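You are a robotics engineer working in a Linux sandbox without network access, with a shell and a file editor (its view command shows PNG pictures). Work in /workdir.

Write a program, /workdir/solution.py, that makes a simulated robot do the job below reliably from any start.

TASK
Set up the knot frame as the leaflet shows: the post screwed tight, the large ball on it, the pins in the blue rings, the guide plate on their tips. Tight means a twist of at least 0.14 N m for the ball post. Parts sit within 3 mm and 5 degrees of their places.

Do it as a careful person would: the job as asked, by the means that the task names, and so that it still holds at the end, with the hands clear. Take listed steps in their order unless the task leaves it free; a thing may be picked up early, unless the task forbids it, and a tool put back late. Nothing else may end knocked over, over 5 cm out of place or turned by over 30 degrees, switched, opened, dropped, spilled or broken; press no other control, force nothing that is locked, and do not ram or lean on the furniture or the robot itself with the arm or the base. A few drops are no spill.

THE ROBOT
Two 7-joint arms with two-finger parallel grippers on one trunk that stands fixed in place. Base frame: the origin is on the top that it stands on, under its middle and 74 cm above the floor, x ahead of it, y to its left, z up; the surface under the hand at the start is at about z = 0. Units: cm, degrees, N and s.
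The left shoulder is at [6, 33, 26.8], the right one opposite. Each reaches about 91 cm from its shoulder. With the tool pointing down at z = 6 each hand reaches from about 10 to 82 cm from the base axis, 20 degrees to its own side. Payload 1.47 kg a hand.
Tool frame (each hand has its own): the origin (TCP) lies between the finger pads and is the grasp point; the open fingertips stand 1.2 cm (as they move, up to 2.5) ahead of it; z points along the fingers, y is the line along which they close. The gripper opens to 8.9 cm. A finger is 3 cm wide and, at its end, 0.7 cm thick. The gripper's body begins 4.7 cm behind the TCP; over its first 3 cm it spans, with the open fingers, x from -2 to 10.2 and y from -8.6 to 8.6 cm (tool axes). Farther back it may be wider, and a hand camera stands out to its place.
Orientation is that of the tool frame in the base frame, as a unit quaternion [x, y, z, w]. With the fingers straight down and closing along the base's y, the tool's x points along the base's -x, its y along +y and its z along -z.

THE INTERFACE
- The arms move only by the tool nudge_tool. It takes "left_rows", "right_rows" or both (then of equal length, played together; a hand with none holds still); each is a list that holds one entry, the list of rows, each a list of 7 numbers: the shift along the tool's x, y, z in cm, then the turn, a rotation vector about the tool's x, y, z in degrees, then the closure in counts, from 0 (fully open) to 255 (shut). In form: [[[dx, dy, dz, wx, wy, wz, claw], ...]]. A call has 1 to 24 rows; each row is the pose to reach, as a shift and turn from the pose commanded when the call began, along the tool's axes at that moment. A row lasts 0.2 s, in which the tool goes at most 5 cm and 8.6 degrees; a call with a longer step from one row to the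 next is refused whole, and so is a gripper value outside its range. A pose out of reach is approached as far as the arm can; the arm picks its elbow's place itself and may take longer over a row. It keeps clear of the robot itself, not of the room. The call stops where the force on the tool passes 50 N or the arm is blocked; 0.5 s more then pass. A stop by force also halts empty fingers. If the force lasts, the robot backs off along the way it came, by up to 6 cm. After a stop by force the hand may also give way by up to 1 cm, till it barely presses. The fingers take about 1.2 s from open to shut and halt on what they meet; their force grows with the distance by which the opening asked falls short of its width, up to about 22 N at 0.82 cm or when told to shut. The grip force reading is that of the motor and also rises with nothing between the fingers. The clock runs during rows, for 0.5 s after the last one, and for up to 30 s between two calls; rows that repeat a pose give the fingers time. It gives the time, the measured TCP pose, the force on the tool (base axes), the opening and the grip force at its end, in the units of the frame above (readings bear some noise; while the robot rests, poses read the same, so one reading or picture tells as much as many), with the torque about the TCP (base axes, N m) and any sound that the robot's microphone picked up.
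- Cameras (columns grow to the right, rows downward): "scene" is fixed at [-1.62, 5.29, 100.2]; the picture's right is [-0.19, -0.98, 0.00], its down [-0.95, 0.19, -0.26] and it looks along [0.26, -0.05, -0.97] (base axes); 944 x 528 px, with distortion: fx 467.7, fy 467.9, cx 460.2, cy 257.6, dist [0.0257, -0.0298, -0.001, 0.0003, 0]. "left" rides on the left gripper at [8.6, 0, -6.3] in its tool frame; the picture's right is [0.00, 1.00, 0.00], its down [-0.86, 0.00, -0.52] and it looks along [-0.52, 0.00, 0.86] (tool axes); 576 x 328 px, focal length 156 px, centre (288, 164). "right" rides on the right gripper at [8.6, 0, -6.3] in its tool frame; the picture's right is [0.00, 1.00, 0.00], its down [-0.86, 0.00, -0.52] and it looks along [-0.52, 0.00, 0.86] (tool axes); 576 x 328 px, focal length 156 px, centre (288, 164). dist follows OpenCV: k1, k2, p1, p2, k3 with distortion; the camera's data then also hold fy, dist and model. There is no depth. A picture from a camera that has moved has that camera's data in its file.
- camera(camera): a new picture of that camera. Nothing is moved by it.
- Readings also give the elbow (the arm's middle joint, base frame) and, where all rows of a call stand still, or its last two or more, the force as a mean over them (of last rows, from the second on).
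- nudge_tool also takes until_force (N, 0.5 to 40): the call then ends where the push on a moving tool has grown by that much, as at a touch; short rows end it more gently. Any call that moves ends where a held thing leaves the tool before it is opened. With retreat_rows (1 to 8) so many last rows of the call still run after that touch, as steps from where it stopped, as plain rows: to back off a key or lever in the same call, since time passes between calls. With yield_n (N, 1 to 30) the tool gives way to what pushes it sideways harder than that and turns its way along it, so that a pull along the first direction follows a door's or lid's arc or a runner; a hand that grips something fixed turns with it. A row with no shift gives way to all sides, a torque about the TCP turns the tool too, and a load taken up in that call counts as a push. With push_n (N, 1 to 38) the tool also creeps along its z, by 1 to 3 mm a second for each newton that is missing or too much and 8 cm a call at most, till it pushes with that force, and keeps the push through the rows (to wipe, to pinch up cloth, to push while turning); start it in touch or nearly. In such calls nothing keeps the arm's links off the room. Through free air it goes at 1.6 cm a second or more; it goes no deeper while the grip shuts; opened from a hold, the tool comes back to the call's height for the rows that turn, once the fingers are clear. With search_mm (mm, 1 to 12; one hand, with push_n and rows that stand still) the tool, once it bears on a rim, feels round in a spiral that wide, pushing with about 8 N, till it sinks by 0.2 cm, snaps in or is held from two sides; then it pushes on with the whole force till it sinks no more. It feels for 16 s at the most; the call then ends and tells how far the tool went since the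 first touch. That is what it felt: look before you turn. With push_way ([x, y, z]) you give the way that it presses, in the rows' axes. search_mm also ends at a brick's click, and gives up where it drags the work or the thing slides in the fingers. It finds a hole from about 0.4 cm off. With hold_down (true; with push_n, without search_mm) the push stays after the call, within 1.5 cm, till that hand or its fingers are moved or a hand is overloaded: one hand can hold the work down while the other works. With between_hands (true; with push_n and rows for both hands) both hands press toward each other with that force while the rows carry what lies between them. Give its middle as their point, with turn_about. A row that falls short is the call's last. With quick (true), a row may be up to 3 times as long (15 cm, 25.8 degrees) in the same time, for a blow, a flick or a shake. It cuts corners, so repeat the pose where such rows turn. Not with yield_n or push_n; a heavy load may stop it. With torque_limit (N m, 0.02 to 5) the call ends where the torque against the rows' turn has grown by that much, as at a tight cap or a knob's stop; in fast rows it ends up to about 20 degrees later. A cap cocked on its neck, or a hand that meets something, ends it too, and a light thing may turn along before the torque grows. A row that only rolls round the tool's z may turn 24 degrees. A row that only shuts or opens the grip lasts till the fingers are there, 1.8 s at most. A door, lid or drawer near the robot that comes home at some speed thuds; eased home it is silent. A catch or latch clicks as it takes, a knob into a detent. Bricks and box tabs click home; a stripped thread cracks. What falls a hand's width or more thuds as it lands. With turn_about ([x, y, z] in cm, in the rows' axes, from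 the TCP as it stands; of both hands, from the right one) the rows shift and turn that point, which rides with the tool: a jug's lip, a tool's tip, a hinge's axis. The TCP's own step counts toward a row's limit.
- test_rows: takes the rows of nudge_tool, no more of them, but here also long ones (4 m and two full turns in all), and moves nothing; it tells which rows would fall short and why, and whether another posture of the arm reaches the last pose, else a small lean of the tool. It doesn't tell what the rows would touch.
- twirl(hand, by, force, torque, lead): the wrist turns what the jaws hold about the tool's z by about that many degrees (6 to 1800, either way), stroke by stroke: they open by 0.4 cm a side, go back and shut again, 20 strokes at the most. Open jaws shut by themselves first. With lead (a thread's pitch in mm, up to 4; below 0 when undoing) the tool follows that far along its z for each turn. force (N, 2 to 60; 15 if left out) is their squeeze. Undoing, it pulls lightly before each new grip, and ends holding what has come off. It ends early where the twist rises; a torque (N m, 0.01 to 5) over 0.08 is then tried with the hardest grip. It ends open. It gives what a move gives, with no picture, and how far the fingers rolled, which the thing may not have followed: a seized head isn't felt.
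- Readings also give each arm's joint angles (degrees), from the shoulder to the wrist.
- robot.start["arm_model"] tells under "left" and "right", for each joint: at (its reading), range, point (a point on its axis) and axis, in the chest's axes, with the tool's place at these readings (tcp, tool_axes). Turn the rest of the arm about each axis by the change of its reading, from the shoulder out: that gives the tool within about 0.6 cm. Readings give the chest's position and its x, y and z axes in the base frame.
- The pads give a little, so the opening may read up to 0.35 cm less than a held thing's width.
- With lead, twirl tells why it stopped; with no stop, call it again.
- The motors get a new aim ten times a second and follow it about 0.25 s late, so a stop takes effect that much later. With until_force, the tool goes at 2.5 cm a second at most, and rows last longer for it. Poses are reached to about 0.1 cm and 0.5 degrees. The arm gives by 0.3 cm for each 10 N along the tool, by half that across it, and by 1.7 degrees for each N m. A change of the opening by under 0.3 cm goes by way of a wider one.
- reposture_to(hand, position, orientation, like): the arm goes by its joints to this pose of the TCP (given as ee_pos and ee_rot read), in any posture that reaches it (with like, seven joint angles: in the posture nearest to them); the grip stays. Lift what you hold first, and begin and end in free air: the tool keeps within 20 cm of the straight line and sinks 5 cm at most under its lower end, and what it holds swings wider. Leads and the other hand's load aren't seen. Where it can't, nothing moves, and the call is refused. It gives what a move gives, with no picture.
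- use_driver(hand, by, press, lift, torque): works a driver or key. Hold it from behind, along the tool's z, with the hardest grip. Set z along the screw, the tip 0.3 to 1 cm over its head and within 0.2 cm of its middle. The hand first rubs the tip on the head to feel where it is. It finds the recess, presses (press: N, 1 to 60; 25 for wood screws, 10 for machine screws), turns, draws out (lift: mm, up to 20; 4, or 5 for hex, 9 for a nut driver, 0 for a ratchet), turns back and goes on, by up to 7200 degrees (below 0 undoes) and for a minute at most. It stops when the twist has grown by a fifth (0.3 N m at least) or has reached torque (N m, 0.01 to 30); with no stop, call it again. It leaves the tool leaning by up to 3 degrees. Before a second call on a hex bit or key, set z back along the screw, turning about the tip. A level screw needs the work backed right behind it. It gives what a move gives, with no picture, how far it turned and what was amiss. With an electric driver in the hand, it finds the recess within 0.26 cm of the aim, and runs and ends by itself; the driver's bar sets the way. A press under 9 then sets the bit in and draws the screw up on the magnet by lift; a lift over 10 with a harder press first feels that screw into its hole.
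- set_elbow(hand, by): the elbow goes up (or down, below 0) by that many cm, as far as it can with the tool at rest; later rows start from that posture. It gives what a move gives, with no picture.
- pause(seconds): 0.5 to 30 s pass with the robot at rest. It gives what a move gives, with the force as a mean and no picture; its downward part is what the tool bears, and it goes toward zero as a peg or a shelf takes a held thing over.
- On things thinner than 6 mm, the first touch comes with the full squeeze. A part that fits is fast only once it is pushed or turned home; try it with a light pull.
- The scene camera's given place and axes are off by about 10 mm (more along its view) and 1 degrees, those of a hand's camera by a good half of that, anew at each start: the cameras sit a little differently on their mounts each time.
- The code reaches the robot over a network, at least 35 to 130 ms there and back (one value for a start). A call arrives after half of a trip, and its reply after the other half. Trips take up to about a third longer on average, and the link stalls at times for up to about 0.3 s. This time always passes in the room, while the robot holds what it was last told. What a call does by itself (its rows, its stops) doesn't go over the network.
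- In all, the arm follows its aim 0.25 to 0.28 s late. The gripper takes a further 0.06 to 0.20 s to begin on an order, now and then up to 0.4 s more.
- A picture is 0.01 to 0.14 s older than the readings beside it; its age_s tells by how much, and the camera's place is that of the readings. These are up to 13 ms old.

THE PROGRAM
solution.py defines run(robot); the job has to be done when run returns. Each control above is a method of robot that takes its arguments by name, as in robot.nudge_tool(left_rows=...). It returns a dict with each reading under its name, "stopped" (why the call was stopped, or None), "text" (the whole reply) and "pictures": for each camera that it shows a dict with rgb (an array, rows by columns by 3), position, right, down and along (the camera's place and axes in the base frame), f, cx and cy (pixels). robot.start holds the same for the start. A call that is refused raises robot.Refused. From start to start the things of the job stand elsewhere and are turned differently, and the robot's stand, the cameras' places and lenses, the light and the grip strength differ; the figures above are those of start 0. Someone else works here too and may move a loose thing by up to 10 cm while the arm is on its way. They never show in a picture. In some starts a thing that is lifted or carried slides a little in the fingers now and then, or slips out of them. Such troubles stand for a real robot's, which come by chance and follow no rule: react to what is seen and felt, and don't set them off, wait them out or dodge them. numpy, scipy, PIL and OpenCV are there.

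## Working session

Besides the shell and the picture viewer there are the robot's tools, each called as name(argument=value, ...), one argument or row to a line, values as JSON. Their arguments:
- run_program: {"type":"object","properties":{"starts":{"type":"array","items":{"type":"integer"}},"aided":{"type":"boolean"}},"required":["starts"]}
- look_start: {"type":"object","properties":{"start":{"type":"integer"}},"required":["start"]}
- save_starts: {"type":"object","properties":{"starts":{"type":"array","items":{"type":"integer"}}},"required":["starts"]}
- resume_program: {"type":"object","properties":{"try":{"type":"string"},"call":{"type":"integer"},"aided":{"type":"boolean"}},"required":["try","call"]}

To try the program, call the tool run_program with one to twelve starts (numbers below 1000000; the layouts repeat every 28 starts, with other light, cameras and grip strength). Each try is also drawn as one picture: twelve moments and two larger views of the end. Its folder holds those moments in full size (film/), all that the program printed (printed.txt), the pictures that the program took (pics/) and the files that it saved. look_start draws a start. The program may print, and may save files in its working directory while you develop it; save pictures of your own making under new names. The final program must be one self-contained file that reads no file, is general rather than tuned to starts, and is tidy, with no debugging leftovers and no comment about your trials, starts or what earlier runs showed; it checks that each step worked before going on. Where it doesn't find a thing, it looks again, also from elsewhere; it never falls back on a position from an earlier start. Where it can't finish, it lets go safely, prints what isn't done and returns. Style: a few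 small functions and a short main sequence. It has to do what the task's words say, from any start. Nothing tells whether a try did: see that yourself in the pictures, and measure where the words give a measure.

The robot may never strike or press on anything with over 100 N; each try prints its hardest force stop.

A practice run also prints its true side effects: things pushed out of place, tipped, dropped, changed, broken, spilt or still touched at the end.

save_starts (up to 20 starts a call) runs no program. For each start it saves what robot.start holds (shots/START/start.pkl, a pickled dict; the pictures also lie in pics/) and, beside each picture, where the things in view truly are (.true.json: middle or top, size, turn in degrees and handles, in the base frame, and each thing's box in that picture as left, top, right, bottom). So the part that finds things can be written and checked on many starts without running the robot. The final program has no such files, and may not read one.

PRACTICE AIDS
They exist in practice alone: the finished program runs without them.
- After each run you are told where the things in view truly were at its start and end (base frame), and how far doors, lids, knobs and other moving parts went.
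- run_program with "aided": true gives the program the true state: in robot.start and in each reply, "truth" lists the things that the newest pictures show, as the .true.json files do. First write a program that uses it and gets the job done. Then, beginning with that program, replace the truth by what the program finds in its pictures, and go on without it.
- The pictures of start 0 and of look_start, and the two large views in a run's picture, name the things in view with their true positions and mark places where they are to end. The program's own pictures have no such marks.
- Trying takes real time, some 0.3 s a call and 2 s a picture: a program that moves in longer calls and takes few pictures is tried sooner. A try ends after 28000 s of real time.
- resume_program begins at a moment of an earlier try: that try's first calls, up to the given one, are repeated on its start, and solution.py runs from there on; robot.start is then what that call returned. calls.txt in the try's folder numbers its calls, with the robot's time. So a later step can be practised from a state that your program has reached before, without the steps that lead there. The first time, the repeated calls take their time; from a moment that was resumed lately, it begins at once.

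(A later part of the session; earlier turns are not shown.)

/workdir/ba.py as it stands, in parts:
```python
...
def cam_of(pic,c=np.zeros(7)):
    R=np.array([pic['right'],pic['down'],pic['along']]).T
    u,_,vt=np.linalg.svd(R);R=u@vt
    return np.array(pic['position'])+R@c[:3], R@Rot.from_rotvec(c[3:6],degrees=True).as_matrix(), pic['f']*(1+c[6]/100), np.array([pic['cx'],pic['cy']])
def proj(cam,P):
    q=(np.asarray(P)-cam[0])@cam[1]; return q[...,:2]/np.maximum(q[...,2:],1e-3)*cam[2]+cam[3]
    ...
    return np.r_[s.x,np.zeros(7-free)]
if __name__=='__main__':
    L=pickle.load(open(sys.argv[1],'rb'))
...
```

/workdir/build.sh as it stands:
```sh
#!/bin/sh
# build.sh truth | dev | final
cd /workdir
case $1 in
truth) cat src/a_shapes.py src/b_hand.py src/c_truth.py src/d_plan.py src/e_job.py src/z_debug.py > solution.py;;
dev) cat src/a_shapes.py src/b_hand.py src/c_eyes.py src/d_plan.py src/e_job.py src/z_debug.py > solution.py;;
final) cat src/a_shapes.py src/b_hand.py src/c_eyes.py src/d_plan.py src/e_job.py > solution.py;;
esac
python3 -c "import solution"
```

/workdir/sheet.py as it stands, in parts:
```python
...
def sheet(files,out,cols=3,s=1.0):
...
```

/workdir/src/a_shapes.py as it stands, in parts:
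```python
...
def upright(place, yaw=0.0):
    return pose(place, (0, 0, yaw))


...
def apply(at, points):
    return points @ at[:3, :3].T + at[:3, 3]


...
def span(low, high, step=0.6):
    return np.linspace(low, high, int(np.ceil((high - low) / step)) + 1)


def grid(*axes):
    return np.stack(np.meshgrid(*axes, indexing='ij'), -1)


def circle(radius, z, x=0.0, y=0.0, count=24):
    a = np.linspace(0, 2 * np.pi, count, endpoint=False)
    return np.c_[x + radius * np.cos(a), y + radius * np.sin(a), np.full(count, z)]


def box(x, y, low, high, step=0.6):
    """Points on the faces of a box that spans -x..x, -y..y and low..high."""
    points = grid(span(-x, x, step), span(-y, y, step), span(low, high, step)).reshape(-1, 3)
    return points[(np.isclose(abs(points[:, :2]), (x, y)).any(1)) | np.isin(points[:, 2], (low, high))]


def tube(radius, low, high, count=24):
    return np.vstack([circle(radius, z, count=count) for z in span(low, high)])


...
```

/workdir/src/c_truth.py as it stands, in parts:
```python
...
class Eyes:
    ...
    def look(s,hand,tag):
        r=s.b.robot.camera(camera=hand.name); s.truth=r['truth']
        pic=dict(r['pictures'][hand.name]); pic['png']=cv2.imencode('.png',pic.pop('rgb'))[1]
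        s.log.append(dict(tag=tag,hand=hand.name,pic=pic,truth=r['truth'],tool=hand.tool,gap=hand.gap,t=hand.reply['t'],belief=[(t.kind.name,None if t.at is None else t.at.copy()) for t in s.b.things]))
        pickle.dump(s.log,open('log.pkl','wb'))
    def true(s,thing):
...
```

run_program(
  starts=[8,24,23,3],
  aided=true,
)

```text
start 8: the program ran to its end; ended at 489 s after 247 calls; force stops 0; side effects: none; picture: runs/012_start8/film.png
truly, at the start (base frame, cm): pin block middle [17.5, 18.7, 1.3], turned -30.0 degrees; large core ball middle [15.2, 26.8, 1.9], turned -70.0 degrees; frame pin middle [21.5, -9.2, 6.2], turned 90.0 degrees; frame pin middle [25.0, -11.1, 6.2], turned 90.0 degrees; frame pin middle [28.6, -12.9, 6.2], turned 90.0 degrees; frame pin middle [32.1, -14.8, 6.2], turned 90.0 degrees; guide plate middle [34.5, 28.1, 0.5], turned -81.0 degrees; ball post middle [4.5, 8.8, 1.6], turned -152.0 degrees; spindle cap middle [38.8, 34.0, 0.9], turned -90.0 degrees; knot frame leaflet middle [51.7, -4.9, 13.3], turned -101.0 degrees; thumb nut middle [32.8, 35.0, 0.8], turned -90.0 degrees; short post middle [32.1, 43.7, 3.1], turned 96.0 degrees; green bobbin middle [40.3, 48.5, 2.2], turned 90.0 degrees; small core ball middle [35.3, -2.9, 2.1], turned 90.0 degrees; red buckle tongue middle [22.9, 32.2, 0.7], turned -10.0 degrees; bobbin spindle middle [39.8, 57.4, 4.2], turned 90.0 degrees
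truly, at the end (base frame, cm): pin block middle [23.3, 4.0, 2.5], turned 0.0 degrees; large core ball middle [23.3, 4.0, 8.6], turned -46.0 degrees; frame pin middle [25.3, 6.0, 7.0], turned 143.0 degrees; frame pin middle [21.3, 6.0, 7.0], turned 144.0 degrees; frame pin middle [21.3, 2.0, 7.0], turned 146.0 degrees; frame pin middle [32.1, -1.0, 0.4], turned 176.0 degrees; guide plate middle [34.5, 28.1, 0.5], turned -81.0 degrees; ball post middle [23.3, 4.0, 5.3], turned -149.0 degrees; small core ball middle [35.3, -2.9, 2.1], turned 90.0 degrees; bobbin spindle middle [39.8, 62.6, 4.2], turned 90.0 degrees; knot frame leaflet middle [51.7, -4.9, 13.3], turned -101.0 degrees; long post middle [32.0, 78.5, 3.1], turned -95.0 degrees; cuff loom bed middle [25.4, 60.0, 2.1], turned -90.0 degrees; orange bobbin middle [40.3, 71.5, 2.2], turned 90.0 degrees; bobbin spindle middle [39.8, 57.4, 4.2], turned 90.0 degrees; green bobbin middle [40.3, 48.5, 2.2], turned 90.0 degrees

start 24: the program ran to its end; ended at 397 s after 165 calls; force stops 0; side effects: none; picture: runs/012_start24/film.png
truly, at the start (base frame, cm): pin block middle [14.9, 6.6, 1.3], turned 121.0 degrees; large core ball middle [25.6, -3.9, 1.9], turned 114.0 degrees; frame pin middle [16.5, -19.2, 6.2], turned 90.0 degrees; frame pin middle [20.0, -21.1, 6.2], turned 90.0 degrees; frame pin middle [23.6, -22.9, 6.2], turned 90.0 degrees; frame pin middle [27.1, -24.8, 6.2], turned 90.0 degrees; guide plate middle [27.0, 8.8, 0.5], turned -75.0 degrees; ball post middle [8.6, -0.5, 1.6], turned -67.0 degrees; knot frame leaflet middle [45.3, -10.1, 13.3], turned -89.0 degrees; small core ball middle [30.3, -12.9, 2.1], turned 90.0 degrees; spindle cap middle [33.8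, 24.0, 0.9], turned -90.0 degrees; thumb nut middle [27.8, 25.0, 0.8], turned -90.0 degrees
truly, at the end (base frame, cm): pin block middle [18.3, -6.0, 2.5], turned 90.0 degrees; large core ball middle [18.3, -6.0, 8.6], turned 90.0 degrees; frame pin middle [26.8, -8.8, 0.4], turned -10.0 degrees; frame pin middle [20.0, -21.1, 6.2], turned 90.0 degrees; frame pin middle [23.6, -22.9, 6.2], turned 90.0 degrees; frame pin middle [27.1, -24.8, 6.2], turned 90.0 degrees; guide plate middle [27.0, 8.8, 0.5], turned -75.0 degrees; ball post middle [18.3, -6.0, 5.3], turned -75.0 degrees; knot frame leaflet middle [45.3, -10.1, 13.3], turned -89.0 degrees; small core ball middle [30.3, -12.9, 2.1], turned 90.0 degrees; long post middle [27.0, 68.5, 3.1], turned -95.0 degrees; orange bobbin middle [35.3, 61.5, 2.2], turned 90.0 degrees; bobbin spindle middle [34.8, 52.6, 4.2], turned 90.0 degrees; bobbin spindle middle [34.8, 47.4, 4.2], turned 90.0 degrees; cuff loom bed middle [20.4, 50.0, 2.1], turned -90.0 degrees; cuff loom leaflet middle [53.7, 50.0, 13.3], turned -90.0 degrees

start 23: the program ran to its end; ended at 500 s after 262 calls; force stops 0; side effects: none; picture: runs/012_start23/film.png
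truly, at the start (base frame, cm): pin block middle [5.6, -17.7, 1.3], turned -78.0 degrees; large core ball middle [18.6, -6.1, 3.1], turned 35.0 degrees; frame pin middle [16.5, -14.2, 6.2], turned 90.0 degrees; frame pin middle [20.0, -16.1, 6.2], turned 90.0 degrees; frame pin middle [23.6, -17.9, 6.2], turned 90.0 degrees; frame pin middle [27.1, -19.8, 6.2], turned 90.0 degrees; guide plate middle [20.1, 13.7, 0.5], turned 158.0 degrees; ball post middle [17.0, -28.2, 1.6], turned 73.0 degrees; knot frame leaflet middle [50.2, 3.2, 13.3], turned -100.0 degrees; small core ball middle [30.3, -7.9, 2.1], turned 90.0 degrees; spindle cap middle [33.8, 29.0, 0.9], turned -90.0 degrees
truly, at the end (base frame, cm): pin block middle [18.3, -1.0, 2.5], turned 0.0 degrees; large core ball middle [18.3, -1.0, 8.6], turned 60.0 degrees; frame pin middle [20.3, 1.0, 7.0], turned 93.0 degrees; frame pin middle [16.3, 1.0, 7.0], turned 90.0 degrees; frame pin middle [16.2, -3.0, 7.0], turned 93.0 degrees; frame pin middle [20.3, -3.1, 7.0], turned 100.0 degrees; guide plate middle [18.3, -1.0, 11.7], turned -180.0 degrees; ball post middle [18.3, -1.0, 5.3], turned 108.0 degrees; long post middle [27.0, 73.5, 3.1], turned -95.0 degrees; orange bobbin middle [35.3, 66.5, 2.2], turned 90.0 degrees; bobbin spindle middle [34.8, 57.6, 4.2], turned 90.0 degrees; bobbin spindle middle [34.8, 52.4, 4.2], turned 90.0 degrees; cuff loom bed middle [20.4, 55.0, 2.1], turned -90.0 degrees; cuff loom leaflet middle [53.6, 55.0, 13.3], turned -90.0 degrees; green bobbin middle [35.3, 43.5, 2.2], turned 90.0 degrees

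start 3: the program ran to its end; ended at 443 s after 214 calls; force stops 0; side effects: none; picture: runs/012_start3/film.png
truly, at the start (base frame, cm): pin block middle [37.2, 19.8, 1.3], turned -88.0 degrees; large core ball middle [15.5, 29.5, 1.9], turned -168.0 degrees; frame pin middle [26.5, -9.2, 6.2], turned 90.0 degrees; frame pin middle [30.0, -11.0, 6.2], turned 90.0 degrees; frame pin middle [33.6, -12.9, 6.2], turned 90.0 degrees; frame pin middle [37.1, -14.8, 6.2], turned 90.0 degrees; guide plate middle [17.2, 17.3, 0.5], turned 117.0 degrees; ball post middle [30.4, 14.8, 1.6], turned 10.0 degrees; spindle cap middle [43.8, 34.0, 0.9], turned -90.0 degrees; thumb nut middle [37.8, 35.0, 0.8], turned -90.0 degrees; small core ball middle [40.3, -2.9, 2.1], turned 90.0 degrees; short post middle [37.1, 43.7, 3.1], turned 96.0 degrees; knot frame leaflet middle [56.0, 0.8, 13.3], turned -96.0 degrees; red buckle tongue middle [27.9, 32.2, 0.7], turned -10.0 degrees; green bobbin middle [45.3, 48.5, 2.2], turned 90.0 degrees; bobbin spindle middle [44.8, 57.4, 4.2], turned 90.0 degrees
truly, at the end (base frame, cm): pin block middle [28.3, 4.0, 2.5], turned -90.0 degrees; large core ball middle [28.3, 4.0, 8.6], turned -177.0 degrees; frame pin middle [30.3, 6.0, 7.0], turned 145.0 degrees; frame pin middle [26.3, 6.0, 7.0], turned 146.0 degrees; frame pin middle [26.3, 2.0, 7.0], turned 143.0 degrees; frame pin middle [30.3, 2.0, 7.0], turned 122.0 degrees; guide plate middle [28.3, 4.0, 11.7], turned 90.0 degrees; ball post middle [28.3, 4.0, 5.3], turned -15.0 degrees; cuff loom bed middle [30.4, 60.0, 2.1], turned -90.0 degrees; bobbin spindle middle [44.8, 62.6, 4.2], turned 90.0 degrees; orange bobbin middle [45.3, 71.5, 2.2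], turned 90.0 degrees; bobbin spindle middle [44.8, 57.4, 4.2], turned 90.0 degrees; green bobbin middle [45.3, 48.5, 2.2], turned 90.0 degrees; short post middle [37.1, 43.7, 3.1], turned 96.0 degrees
```

```bash
cd /workdir; for d in runs/012*; do echo == $d; cut -c1-230 $d/dbg.txt; done
```

```text
== runs/012_start23
[77s real 37] large ball at [18.6 -6.1  1.2] left yaw 135 pitch 0 open 6.4 room 0.9 plan 6.3s
[105s real 55] pin block at [  5.6  -17.7    0.05] left yaw 12 pitch 0 open 8.2 room 1.5 plan 0.3s
SLID pin block [-0.06  0.01  0.3 ] t 132.2
     unreachable left [ 17.1 -27.8   3.5] 75.0 [ 0. 15.]
     unreachable left [ 17.  -28.2   3.6] -165.0 [ 0. -0.]
     unreachable left [ 17.  -28.2   3.6] -150.0 [0. 0.]
     unreachable left [ 17.4 -28.2   3.5] 180.0 [  0. -15.]
     unreachable left [ 17.4 -28.1   3.5] -165.0 [  0. -15.]
     unreachable left [ 17.4 -28.3   3.5] 165.0 [  0. -15.]
     unreachable left [ 17.3 -28.4   3.5] 150.0 [ -0. -15.]
     unreachable left [ 17.  -27.8   3.5] 90.0 [ 0. 15.]
     unreachable left [ 17.3 -28.4   3.5] -30.0 [ 0. 15.]
     unreachable left [ 17.  -28.2   3.6] 165.0 [-0.  0.]
     unreachable left [ 17.3 -28.5   3.5] 135.0 [ -0. -15.]
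     unreachable left [ 17.  -28.2   3.6] 60.0 [0. 0.]
     unreachable left [ 17.  -28.2   3.6] -15.0 [-0.  0.]
[156s real 98] ball post at [ 17.  -28.2   0. ] right yaw -165 pitch -15 open 4.8 room 2.7 plan 15.6s
     stop 182.3 right [18.46 -0.69  7.79] aim [18.43 -0.6   7.78] F [-0.1, 1.1, 0.4] gap 2.14 ['until_force']  7 (right hand): the force on the tool changed by as much as was asked; the 
[314s real 253] large ball at [32.9 18.   0. ] left yaw 135 pitch 0 open 6.4 room 3.0 plan 5.9s
     stop 337.7 left [18.4  -1.02 10.05] aim [18.32 -0.98  9.99] F [-0.5, -0.2, 0.3] gap 3.77 ['until_force']  5 (left hand): the force on the tool changed by as much as was asked; the c
[341s real 273] pin at [ 16.5  -14.18   0.4 ] left yaw 150 pitch 0 open 3.4 room 2.4 plan 0.4s
[367s real 292] pin at [ 20.03 -16.06   0.4 ] left yaw 150 pitch 0 open 3.4 room 2.4 plan 0.4s
     stop 391.2 left [16.41  1.06 14.61] aim [16.3   1.04 13.27] F [0.7, -0.6, 0.5] gap 0.78 ['until_force']  4 (left hand): the force on the tool changed by as much as was asked; the c
     stop 399.5 left [16.03  0.97 12.26] aim [16.41  1.06 14.61] F [0.3, 0.3, 1.7] gap 0.78 ['push_n']  3 (left hand): it sank and bears again, or is held from two sides; the comm
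[402s real 327] pin at [ 23.57 -17.94   0.4 ] left yaw 150 pitch 0 open 3.4 room 2.4 plan 0.3s
[427s real 349] pin at [ 27.1  -19.82   0.4 ] left yaw 135 pitch 0 open 3.4 room 3.0 plan 0.4s
[466s real 376] guide plate at [20.1 13.7  0. ] right yaw -112 pitch 0 open 8.0 room 3.0 plan 6.3s
real 399
== runs/012_start24
[64s real 34] pin block at [14.9   6.6   0.05] right yaw -149 pitch 0 open 6.8 room 1.5 plan 0.9s
[96s real 55] ball post at [ 8.6 -0.5  0. ] right yaw -165 pitch -30 open 4.8 room 1.2 plan 0.5s
[248s real 197] large ball at [25.6 -3.9  0. ] right yaw -0 pitch 30 open 6.4 room 1.2 plan 0.8s
     stop 279.0 right [18.99 -6.28 10.19] aim [18.93 -6.21 10.15] F [-0.2, -0.3, 0.4] gap 3.75 ['until_force']  6 (right hand): the force on the tool changed by as much as was asked; the 
     unreachable left [ 16.5 -19.2  11.2] 150.0 [0. 0.]
     unreachable left [ 16.5 -19.2  11.2] 135.0 [0. 0.]
[295s real 239] pin at [ 16.5  -19.18   0.4 ] left yaw 165 pitch 0 open 3.4 room 2.1 plan 12.0s
     stop 321.0 left [20.26 -3.91 14.46] aim [20.26 -3.9  13.19] F [0.7, 0.8, 0.1] gap 0.81 ['until_force']  5 (left hand): the force on the tool changed by as much as was asked; the c
     stop 338.2 left [20.53 -4.02 14.26] aim [20.26 -3.91 14.46] F [-0.6, -1.3, 7.7] gap 0.81 ['push_n'] 
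     stop 339.4 left [20.83 -4.18 14.19] aim [20.53 -4.02 13.19] F [-0.7, -0.2, -0.5] gap 0.81 ['until_force']  3 (left hand): the force on the tool changed by as much as was asked; the c
TILTED {'name': 'frame pin', 'centre': [26.8, -8.8, 0.4], 'size': [0.8, 0.8, 11.5], 'yaw': -10.0, 'tilt': 90, 'foot_top_z': [-0.1, 0.9]}
check pin off by [ 6.53 -4.85 -6.55] tool [20.79 -4.27 19.06]
TROUBLE moved
[364s real 294] pin at [20.27 -3.95  1.2 ] right yaw -135 pitch 0 open 3.4 room 0.5 plan 4.4s
TILTED {'name': 'frame pin', 'centre': [26.8, -8.8, 0.4], 'size': [0.8, 0.8, 11.5], 'yaw': -10.0, 'tilt': 90, 'foot_top_z': [-0.1, 0.9]}
check pin off by [ 6.53 -4.85 -6.55] tool [20.43 -4.03 22.34]
TROUBLE moved
[380s real 306] pin at [20.27 -3.95  1.2 ] right yaw -135 pitch 0 open 3.4 room 0.5 plan 0.4s
TILTED {'name': 'frame pin', 'centre': [26.8, -8.8, 0.4], 'size': [0.8, 0.8, 11.5], 'yaw': -10.0, 'tilt': 90, 'foot_top_z': [-0.1, 0.9]}
check pin off by [ 6.53 -4.85 -6.55] tool [20.36 -3.87 21.86]
TROUBLE moved
real 317
== runs/012_start3
[67s real 34] pin block at [37.2  19.8   0.05] left yaw -178 pitch -0 open 8.2 room 3.0 plan 6.0s
     stop 88.6 left [28.33  3.98  4.7 ] aim [28.31  3.98  4.23] F [-0.8, 0.1, -0.6] gap 5.6 ['until_force']  15 (left hand): the force on the tool changed by as much as was asked; the 
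[91s real 50] ball post at [30.4 14.8  0. ] left yaw 90 pitch 0 open 4.8 room 2.7 plan 0.4s
     stop 112.1 left [28.33  4.04  7.78] aim [28.3   4.03  7.78] F [0.3, -2.0, -1.3] gap 2.15 ['until_force']  7 (left hand): the force on the tool changed by as much as was asked; the c
[246s real 193] large ball at [15.5 29.5  0. ] right yaw 165 pitch -15 open 6.4 room 1.7 plan 9.0s
     stop 270.5 right [28.5   3.97 10.03] aim [28.59  3.93  9.96] F [-0.7, -0.4, -0.4] gap 3.76 ['until_force']  6 (right hand): the force on the tool changed by as much as was asked; the 
[274s real 220] pin at [26.5  -9.18  0.4 ] right yaw 165 pitch 0 open 3.4 room 2.1 plan 0.4s
[300s real 243] pin at [ 30.03 -11.06   0.4 ] right yaw 165 pitch 0 open 3.4 room 2.1 plan 0.4s
     stop 328.7 right [26.24  6.08 14.46] aim [26.2   6.08 13.2 ] F [-0.5, 0.3, -0.3] gap 0.8 ['until_force']  4 (right hand): the force on the tool changed by as much as was asked; the 
     stop 347.4 right [26.53  6.31 11.85] aim [26.24  6.08 14.46] F [-2.0, -3.3, 7.1] gap 0.8 ['push_n'] 
[352s real 289] pin at [ 33.57 -12.94   0.4 ] right yaw 165 pitch 0 open 3.4 room 2.1 plan 0.3s
[383s real 315] pin at [ 37.1  -14.82   0.4 ] right yaw -165 pitch -0 open 3.4 room 3.0 plan 0.4s
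[410s real 339] guide plate at [17.2 17.3  0. ] right yaw -153 pitch -0 open 8.0 room 3.0 plan 0.3s
real 360
== runs/012_start8
[64s real 33] pin block at [17.5  18.7   0.05] right yaw -120 pitch 0 open 8.2 room 2.5 plan 0.3s
check pin block off by [6.5 0.6 0. ] tool [17.59 18.72  7.59]
TROUBLE moved
[87s real 46] pin block at [24.   19.3   0.05] right yaw -120 pitch 0 open 8.2 room 3.0 plan 0.5s
     stop 111.6 right [23.33  4.07  4.73] aim [23.27  4.09  4.23] F [0.3, -0.2, 0.5] gap 5.61 ['until_force']  15 (right hand): the force on the tool changed by as much as was asked; the
[115s real 66] ball post at [4.5 8.8 0. ] right yaw -90 pitch -15 open 4.8 room 2.1 plan 0.5s
     stop 140.0 right [23.13  4.39  8.47] aim [23.11  4.41  7.7 ] F [0.1, 1.1, -0.9] gap 2.18 ['until_force']  5 (right hand): the force on the tool changed by as much as was asked; the 
     stop 157.6 right [23.15  4.38  7.64] aim [23.13  4.39  8.47] F [-3.5, -6.9, 10.5] gap 2.18 ['push_n'] 
     unreachable right [15.5 26.6  3.3] 150.0 [ -0. -15.]
     unreachable right [15.5 26.5  3.3] 135.0 [ -0. -15.]
     unreachable right [15.5 26.7  3.3] 165.0 [  0. -15.]
     unreachable right [15.6 26.8  3.3] 180.0 [  0. -15.]
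     unreachable right [15.4 26.5  3.3] 120.0 [  0. -15.]
     unreachable right [15.2 26.4  3.3] -90.0 [-0. 15.]
     unreachable right [15.5 26.9  3.3] -165.0 [  0. -15.]
[281s real 240] large ball at [15.2 26.8  0. ] right yaw -90 pitch 30 open 6.4 room 1.5 plan 5.7s
     SHORT 291.5 right [15.23 25.    5.41] aim [15.2  26.11  3.42]
     SHORT 292.5 right [15.22 24.99  5.44] aim [15.21 25.83  3.92]
     SHORT 293.3 right [15.21 24.99  5.43] aim [15.2  25.83  3.92]
     SHORT 294.2 right [15.21 24.99  5.44] aim [15.2  25.83  3.92]
     SHORT 295.0 right [15.21 24.99  5.43] aim [15.2  25.83  3.92]
TROUBLE the large ball is not in the fingers
     unreachable right [15.  27.   3.3] 150.0 [ -0. -15.]
     unreachable right [15.  26.9  3.3] 135.0 [ -0. -15.]
     unreachable right [15.  27.1  3.3] 165.0 [  0. -15.]
     unreachable right [14.9 26.9  3.3] 120.0 [  0. -15.]
     unreachable right [15.1 27.2  3.3] 180.0 [  0. -15.]
[310s real 262] large ball at [14.7 27.2  0. ] right yaw 150 pitch -30 open 6.4 room 3.0 plan 4.1s
[343s real 284] pin at [21.5  -9.18  0.4 ] right yaw 165 pitch 0 open 3.4 room 2.1 plan 0.4s
[371s real 310] pin at [ 25.03 -11.06   0.4 ] right yaw 165 pitch 0 open 3.4 room 2.1 plan 0.4s
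[402s real 336] pin at [ 28.57 -12.94   0.4 ] right yaw 165 pitch 0 open 3.4 room 2.1 plan 0.4s
[427s real 356] pin at [ 32.1  -14.82   0.4 ] right yaw -90 pitch 0 open 3.4 room 3.0 plan 0.4s
SLID pin [-0.05 -0.01  2.19] t 441.1
     stop 443.8 right [25.14  1.93 17.23] aim [25.29  2.13 17.24] F [0.0, -0.5, -0.7] gap 0.0 []  9 (right hand): the held thing left the tool; the commanded pose is now the
TROUBLE the pin is not in the fingers
[455s real 375] pin at [ 32.   -14.7    2.25] right yaw -90 pitch 0 open 3.4 room 3.0 plan 0.4s
TILTED {'name': 'frame pin', 'centre': [32.1, -1.0, 0.4], 'size': [0.8, 0.8, 11.5], 'yaw': 176.0, 'tilt': 90, 'foot_top_z': [-0.2, 1.0]}
check pin off by [ 0.1 13.7 -7.6] tool [ 31.93 -14.66  22.95]
TROUBLE moved
[472s real 384] pin at [ 32.   -14.7    2.25] right yaw -90 pitch 0 open 3.4 room 3.0 plan 0.4s
TILTED {'name': 'frame pin', 'centre': [32.1, -1.0, 0.4], 'size': [0.8, 0.8, 11.5], 'yaw': 176.0, 'tilt': 90, 'foot_top_z': [-0.2, 1.0]}
check pin off by [ 0.1 13.7 -7.6] tool [ 31.96 -14.68  23.11]
TROUBLE moved
real 394
```

```bash
cd /workdir && cat > logs.py <<'E'
import pickle,glob,cv2,numpy as np
def load(n):
    "n: run number or 'NNN_startS'"
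    L=pickle.load(open(glob.glob(f'/workdir/runs/{int(n):03d}_*/log.pkl' if str(n).isdigit() else f'/workdir/runs/{n}/log.pkl')[0],'rb'))
    for e in L:
        if 'png' in e['pic']: e['pic']['rgb']=cv2.imdecode(e['pic']['png'],1)
    return L
def bgr(e,label=None):
    im=e['pic']['rgb'][...,::-1].copy()
    cv2.putText(im,label or f"{e['hand']} {e['tag']}",(3,14),0,.5,(0,255,255),1); return im
E
python3 -c "
from logs import *; from sheet import sheet
A=load('012_start8');B=load('012_start24');C=load('012_start23');D=load('012_start3')
s=lambda L,t:[e for e in L if e['tag']==t]
sheet([bgr(e) for e in s(A,'search')[-2:]+s(A,'held pin')[-1:]+s(B,'search')[-2:]+s(B,'held pin')[-1:]+[C[1],C[4],s(C,'held pin')[3],D[1],D[4],s(D,'held pin')[3]]],'v/a.png',3,1.0)"
```

```text
(no output)
```

View /workdir/v/a.png

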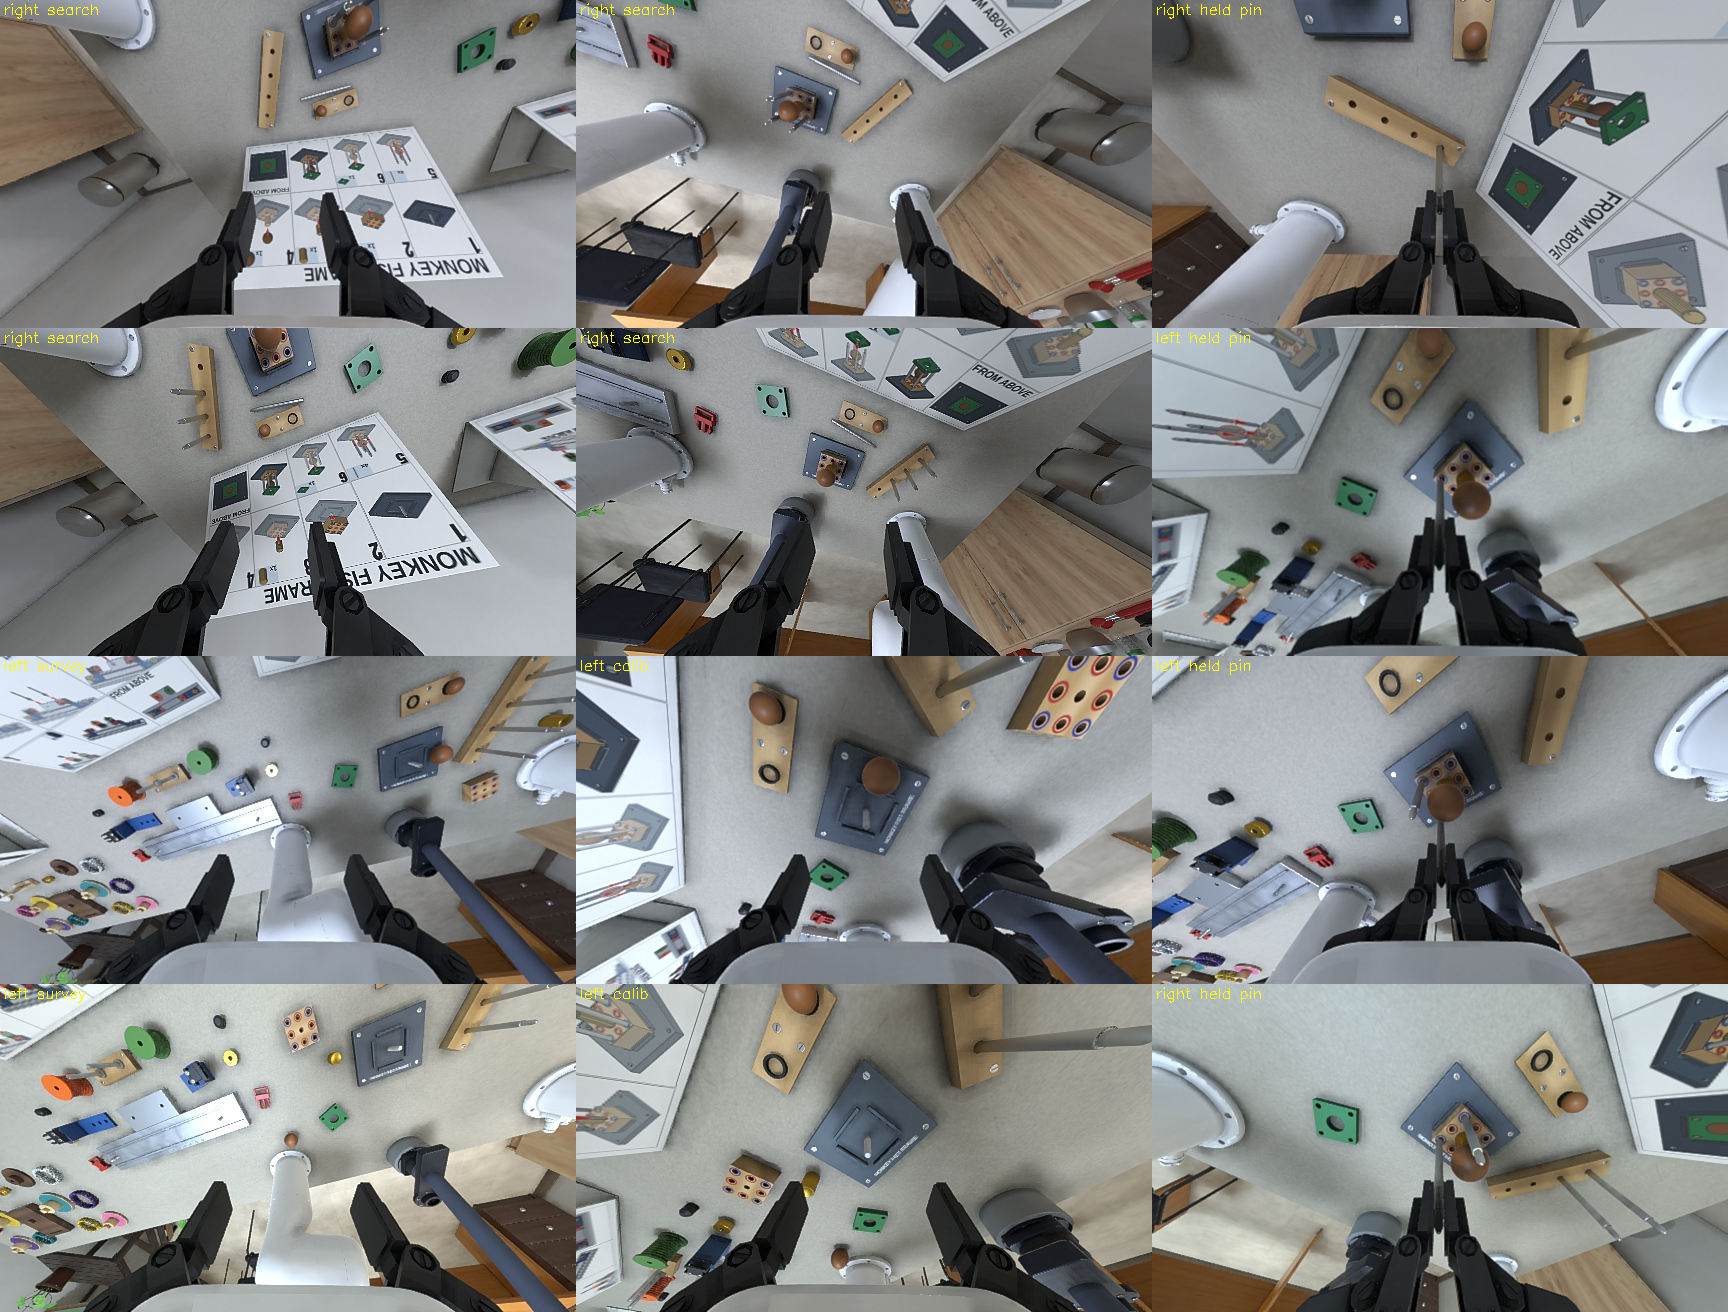

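```bash
cd /workdir && grep -n "" runs/012_start8/calls.txt | sed -n 212,236p | cut -c1-260; python3 -c "
from logs import *
A=load('012_start8')
np.set_printoptions(suppress=True,precision=2)
for e in A[-16:-8]:
    print(e['tag'],e['t'],e['tool'][:3,3],e['gap'],[ (t['centre'],t['tilt']) for t in e['truth'] if t['name']=='frame pin' and t['centre'][0]>30])
"
```

```text
212:212 431.5 s nudge_tool
213:213 431.7 s camera
214:214 434.9 s nudge_tool
215:215 435.0 s camera
216:216 437.9 s nudge_tool
217:217 438.0 s camera
218:218 439.9 s nudge_tool
219:219 441.1 s nudge_tool
220:220 441.2 s camera
221:221 443.8 s nudge_tool
222:222 445.4 s nudge_tool
223:223 446.8 s nudge_tool
224:224 449.5 s nudge_tool
225:225 449.6 s camera
226:226 454.7 s nudge_tool
227:227 454.8 s camera
228:228 455.1 s test_rows
229:229 456.7 s nudge_tool
230:230 459.9 s nudge_tool
231:231 460.1 s camera
232:232 461.7 s nudge_tool
233:233 463.2 s nudge_tool
234:234 466.4 s nudge_tool
235:235 466.5 s camera
236:236 471.6 s nudge_tool
check pin 413.4 [ 28.56 -12.91  11.28] 3.5 [([32.1, -14.8, 6.2], 0)]
held pin 417.0 [ 28.55 -12.95  15.1 ] 0.78 [([32.1, -14.8, 6.2], 0)]
held pin 420.2 [21.34  2.13 15.34] 0.78 [([32.1, -14.8, 6.2], 0)]
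check pin 427.1 [21.13  2.12 18.22] 2.07 [([32.1, -14.8, 6.2], 0)]
check pin 431.5 [ 32.24 -14.75  21.17] 3.5 [([32.1, -14.8, 6.2], 0)]
check pin 434.9 [ 32.18 -14.87  15.81] 3.5 [([32.1, -14.8, 6.2], 0)]
check pin 437.9 [ 32.13 -14.78  11.24] 3.5 [([32.1, -14.8, 6.2], 0)]
held pin 441.1 [ 32.06 -14.64  15.29] 0.6 [([32.0, -14.7, 8.0], 1)]
```

```bash
cd /workdir && cat > solution.py <<'E'
import numpy as np
def run(robot):
    r=robot.start
    print(r['right_ee_pos'],r['right_ft_force'],r['right_finger_gap'],r['right_grip_force'])
    for i in range(8):
        r=robot.nudge_tool(right_rows=[[[0,0,-0.5,0,0,0,255]]])
        c=robot.camera(camera='right')
        print(r['t'],r['right_ee_pos'],r['right_ft_force'],r['right_finger_gap'],r['right_grip_force'],[(t['centre'],t['tilt']) for t in c['truth'] if t['name']=='frame pin' and t['centre'][0]>30])
E
```

```text
(no output)
```

resume_program(
  try="012_start8",
  call=218,
  aided=true,
)

```text
start 8: the program ran to its end; ended at 448 s after 16 calls; force stops 0; side effects: fist pin3 is still touched; picture: runs/013_start8/film.png
truly, at the start (base frame, cm): pin block middle [17.5, 18.7, 1.3], turned -30.0 degrees; large core ball middle [15.2, 26.8, 1.9], turned -70.0 degrees; frame pin middle [21.5, -9.2, 6.2], turned 90.0 degrees; frame pin middle [25.0, -11.1, 6.2], turned 90.0 degrees; frame pin middle [28.6, -12.9, 6.2], turned 90.0 degrees; frame pin middle [32.1, -14.8, 6.2], turned 90.0 degrees; guide plate middle [34.5, 28.1, 0.5], turned -81.0 degrees; ball post middle [4.5, 8.8, 1.6], turned -152.0 degrees; spindle cap middle [38.8, 34.0, 0.9], turned -90.0 degrees; knot frame leaflet middle [51.7, -4.9, 13.3], turned -101.0 degrees; thumb nut middle [32.8, 35.0, 0.8],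 turned -90.0 degrees; short post middle [32.1, 43.7, 3.1], turned 96.0 degrees; green bobbin middle [40.3, 48.5, 2.2], turned 90.0 degrees; small core ball middle [35.3, -2.9, 2.1], turned 90.0 degrees; red buckle tongue middle [22.9, 32.2, 0.7], turned -10.0 degrees; bobbin spindle middle [39.8, 57.4, 4.2], turned 90.0 degrees
truly, at the end (base frame, cm): pin block middle [23.3, 4.0, 2.5], turned 0.0 degrees; large core ball middle [23.3, 4.0, 8.6], turned -64.0 degrees; frame pin middle [25.3, 6.0, 7.0], turned 143.0 degrees; frame pin middle [21.3, 6.0, 7.0], turned 144.0 degrees; frame pin middle [21.3, 2.0, 7.0], turned 146.0 degrees; frame pin middle [32.1, -14.8, 9.6], turned 91.0 degrees; guide plate middle [34.5, 28.1, 0.5], turned -81.0 degrees; ball post middle [23.3, 4.0, 5.3], turned -149.0 degrees; small core ball middle [35.3, -2.9, 2.1], turned 90.0 degrees; knot frame leaflet middle [51.7, -4.9, 13.3], turned -101.0 degrees; bobbin spindle middle [39.8, 62.6, 4.2], turned 90.0 degrees; long post middle [32.0, 78.5, 3.1], turned -95.0 degrees; cuff loom bed middle [25.4, 60.0, 2.1], turned -90.0 degrees; orange bobbin middle [40.3, 71.5, 2.2], turned 90.0 degrees; bobbin spindle middle [39.8, 57.4, 4.2], turned 90.0 degrees; green bobbin middle [40.3, 48.5, 2.2], turned 90.0 degrees
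[32.14, -14.78, 11.24] [0.5, 1.3, 0.5] 0.79 27.4
440.7 [32.09, -14.74, 11.79] [0.9, -0.2, -0.6] 0.79 0.2 [([32.1, -14.8, 6.2], 0)]
441.7 [32.05, -14.79, 12.24] [0.6, -0.2, -1.6] 0.79 28.2 [([32.0, -14.8, 6.6], 0)]
442.6 [32.06, -14.83, 12.73] [0.1, -0.1, -1.0] 0.79 27.7 [([32.1, -14.8, 7.0], 0)]
443.6 [32.05, -14.8, 13.24] [0.4, -0.5, -0.4] 0.79 27.7 [([32.1, -14.8, 7.6], 0)]
444.5 [32.03, -14.82, 13.74] [0.9, 0.2, 0.1] 0.79 27.8 [([32.0, -14.8, 8.1], 0)]
445.5 [32.08, -14.8, 14.24] [0.2, 0.3, 0.1] 0.79 27.7 [([32.1, -14.8, 8.6], 0)]
446.5 [32.13, -14.76, 14.75] [0.0, 0.0, 0.0] 0.79 27.8 [([32.1, -14.8, 9.1], 0)]
447.4 [32.07, -14.78, 15.24] [0.7, -0.7, -0.6] 0.79 28.0 [([32.1, -14.8, 9.6], 0)]
```

```bash
cd /workdir
./build.sh truth; python3 -c "
from logs import *; from sheet import sheet
import cv2
B=load('012_start24');C=load('012_start23');D=load('012_start3');E=load(11)
s=lambda L,t:[e for e in L if e['tag']==t]
c=lambda e:bgr(e,' ')[90:240,213:363]
sheet([c(e) for e in [s(B,'held pin')[-1],s(C,'held pin')[1],s(C,'held pin')[5],s(D,'held pin')[3],s(D,'held pin')[5],s(E,'held pin')[1],s(E,'held pin')[3],s(E,'held pin')[7]]],'v/a.png',4,3.0)"
```

```text
(no output)
```

View /workdir/v/a.png

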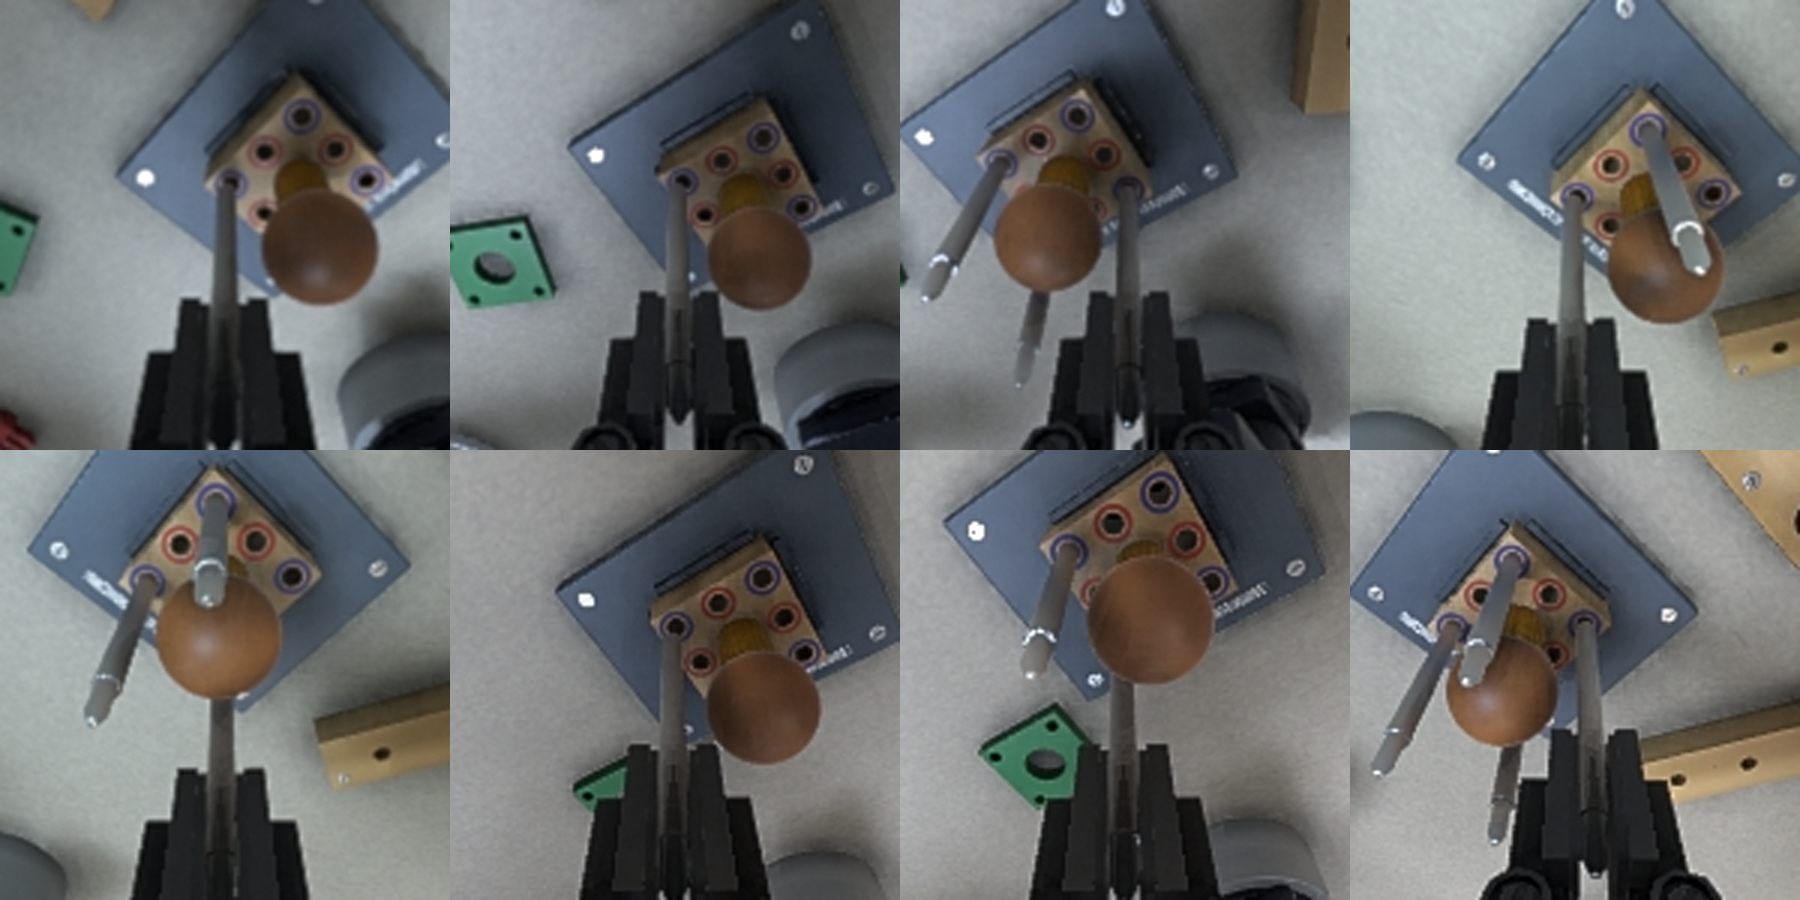

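```bash
cd /workdir && cat > col.py <<'E'
from logs import *; from ba import *; from sheet import sheet
import solution as S, json, pickle
K={'pin block':S.BLOCK,'ball post':S.POST,'large core ball':S.BALL,'guide plate':S.PLATE}
def feats(pic):
    cam=cam_of(pic); g=S.grid(S.span(12,36,1),S.span(-25,25,1),[0]).reshape(-1,3)
    uv=proj(cam,g).round().astype(int); ok=(uv[:,0]>=0)&(uv[:,0]<576)&(uv[:,1]>=0)&(uv[:,1]<190)
    L=np.log(pic['rgb'].astype(np.float32)+8)
    if ok.sum()<50: return None
    s=L[uv[ok,1],uv[ok,0]]; L=L-np.median(s,0)
    f=np.dstack([L[...,0]-L[...,2],L[...,1]-(L[...,0]+L[...,2])/2,L.mean(2)])
    f[...,:2]-=np.median(f[uv[ok,1],uv[ok,0],:2],0)
    return f
out={}
def add(pic,truth):
    f=feats(pic)
    if f is None: return
    cam=cam_of(pic)
    items=[(t['name'],S.apply(S.upright(np.subtract(t['centre'],(0,0,K[t['name']].skin[:,2].max()/2)),t['yaw']),K[t['name']].skin)) for t in truth if t['name'] in K and t['centre'][2]<2]
    for t in truth:
        if t['name']=='small core ball':
            c=np.array(t['centre'])*(1,1,0); items+=[('base',S.box(5.5,6.5,0,1.2)+c+(-12.03,6.95,0)),('rack',S.apply(S.upright(c+(-8.5,-9.1,0),-28),S.box(9,1.8,0,2.4))),('table',S.box(3,3,0,.01)+c+(-22,-2,0))]
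        if t['name']=='green bobbin': items+=[('bobbin',S.tube(2,0,4.4)+np.array(t['centre'])*(1,1,0))]
    for n,P in items:
        uv=proj(cam,P)
        if uv.min()<0 or uv[:,0].max()>575 or uv[:,1].max()>195: continue
        m=np.zeros((328,576),np.uint8); cv2.fillConvexPoly(m,cv2.convexHull(uv.round().astype(np.int32)),1)
        m=cv2.erode(m,np.ones((7,7),np.uint8))>0
        v=f[m]
        if len(v)>5: out.setdefault(n,[]).append(v[np.random.choice(len(v),60)])
if __name__=='__main__':
  for r in ['011','012_start8','012_start24','012_start23','012_start3']:
    for e in load(r)[:18]: add(e['pic'],e['truth'])
  for s in range(28):
    st=pickle.load(open(f'shots/{s}/start.pkl','rb'))
    for h in ('left','right'):
        t=json.load(open(f'shots/{s}/pics/000_{h}.true.json')); add(st['pictures'][h],t if isinstance(t,list) else t['things'])
  cols={'pin block':(0,120,255),'ball post':(0,200,200),'large core ball':(0,0,160),'guide plate':(0,160,0),'base':(200,80,0),'rack':(200,0,200),'table':(90,90,90),'bobbin':(120,255,120)}
  A=np.full((700,900,3),255,np.uint8);B=A.copy()
  for n,v in out.items():
    v=np.vstack(v); print(n,len(v),np.percentile(v,[10,50,90],axis=0).T.round(2).tolist())
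    for p in v[np.random.choice(len(v),1500)]:
        cv2.circle(A,(int(300+p[0]*250),int(500-p[1]*500)),1,cols[n],-1); cv2.circle(B,(int(300+p[0]*250),int(200-p[2]*250)),1,cols[n],-1)
  for I,y,k in((A,500,500),(B,200,250)):
    for t in np.arange(-2,3,.5): cv2.line(I,(int(300+t*250),0),(int(300+t*250),700),(200,200,200)); cv2.line(I,(0,int(y-t*k)),(900,int(y-t*k)),(200,200,200))
  cv2.imwrite('v/a.png',np.hstack([A,B]))
E
python3 col.py
```

```text
pin block 2820 [[0.08, 0.36, 0.56], [-0.09, 0.0, 0.05], [-0.77, -0.09, 0.19]]
large core ball 3960 [[0.31, 0.61, 0.71], [-0.05, -0.02, 0.0], [-0.81, -0.47, -0.16]]
ball post 3540 [[0.19, 1.04, 1.3], [0.04, 0.31, 0.4], [-0.91, -0.58, 0.12]]
bobbin 2340 [[-0.02, 0.03, 0.1], [0.31, 0.4, 0.46], [-1.23, -0.29, -0.13]]
guide plate 3600 [[-0.38, -0.29, -0.06], [0.02, 0.36, 0.48], [-0.91, -0.39, -0.09]]
base 2880 [[-0.34, -0.28, -0.16], [-0.03, -0.02, -0.01], [-0.66, -0.37, -0.12]]
table 2460 [[-0.01, 0.01, 0.03], [-0.0, 0.0, 0.01], [0.02, 0.11, 0.36]]
rack 2220 [[0.22, 0.39, 0.5], [0.01, 0.04, 0.06], [-0.52, -0.19, 0.04]]
```

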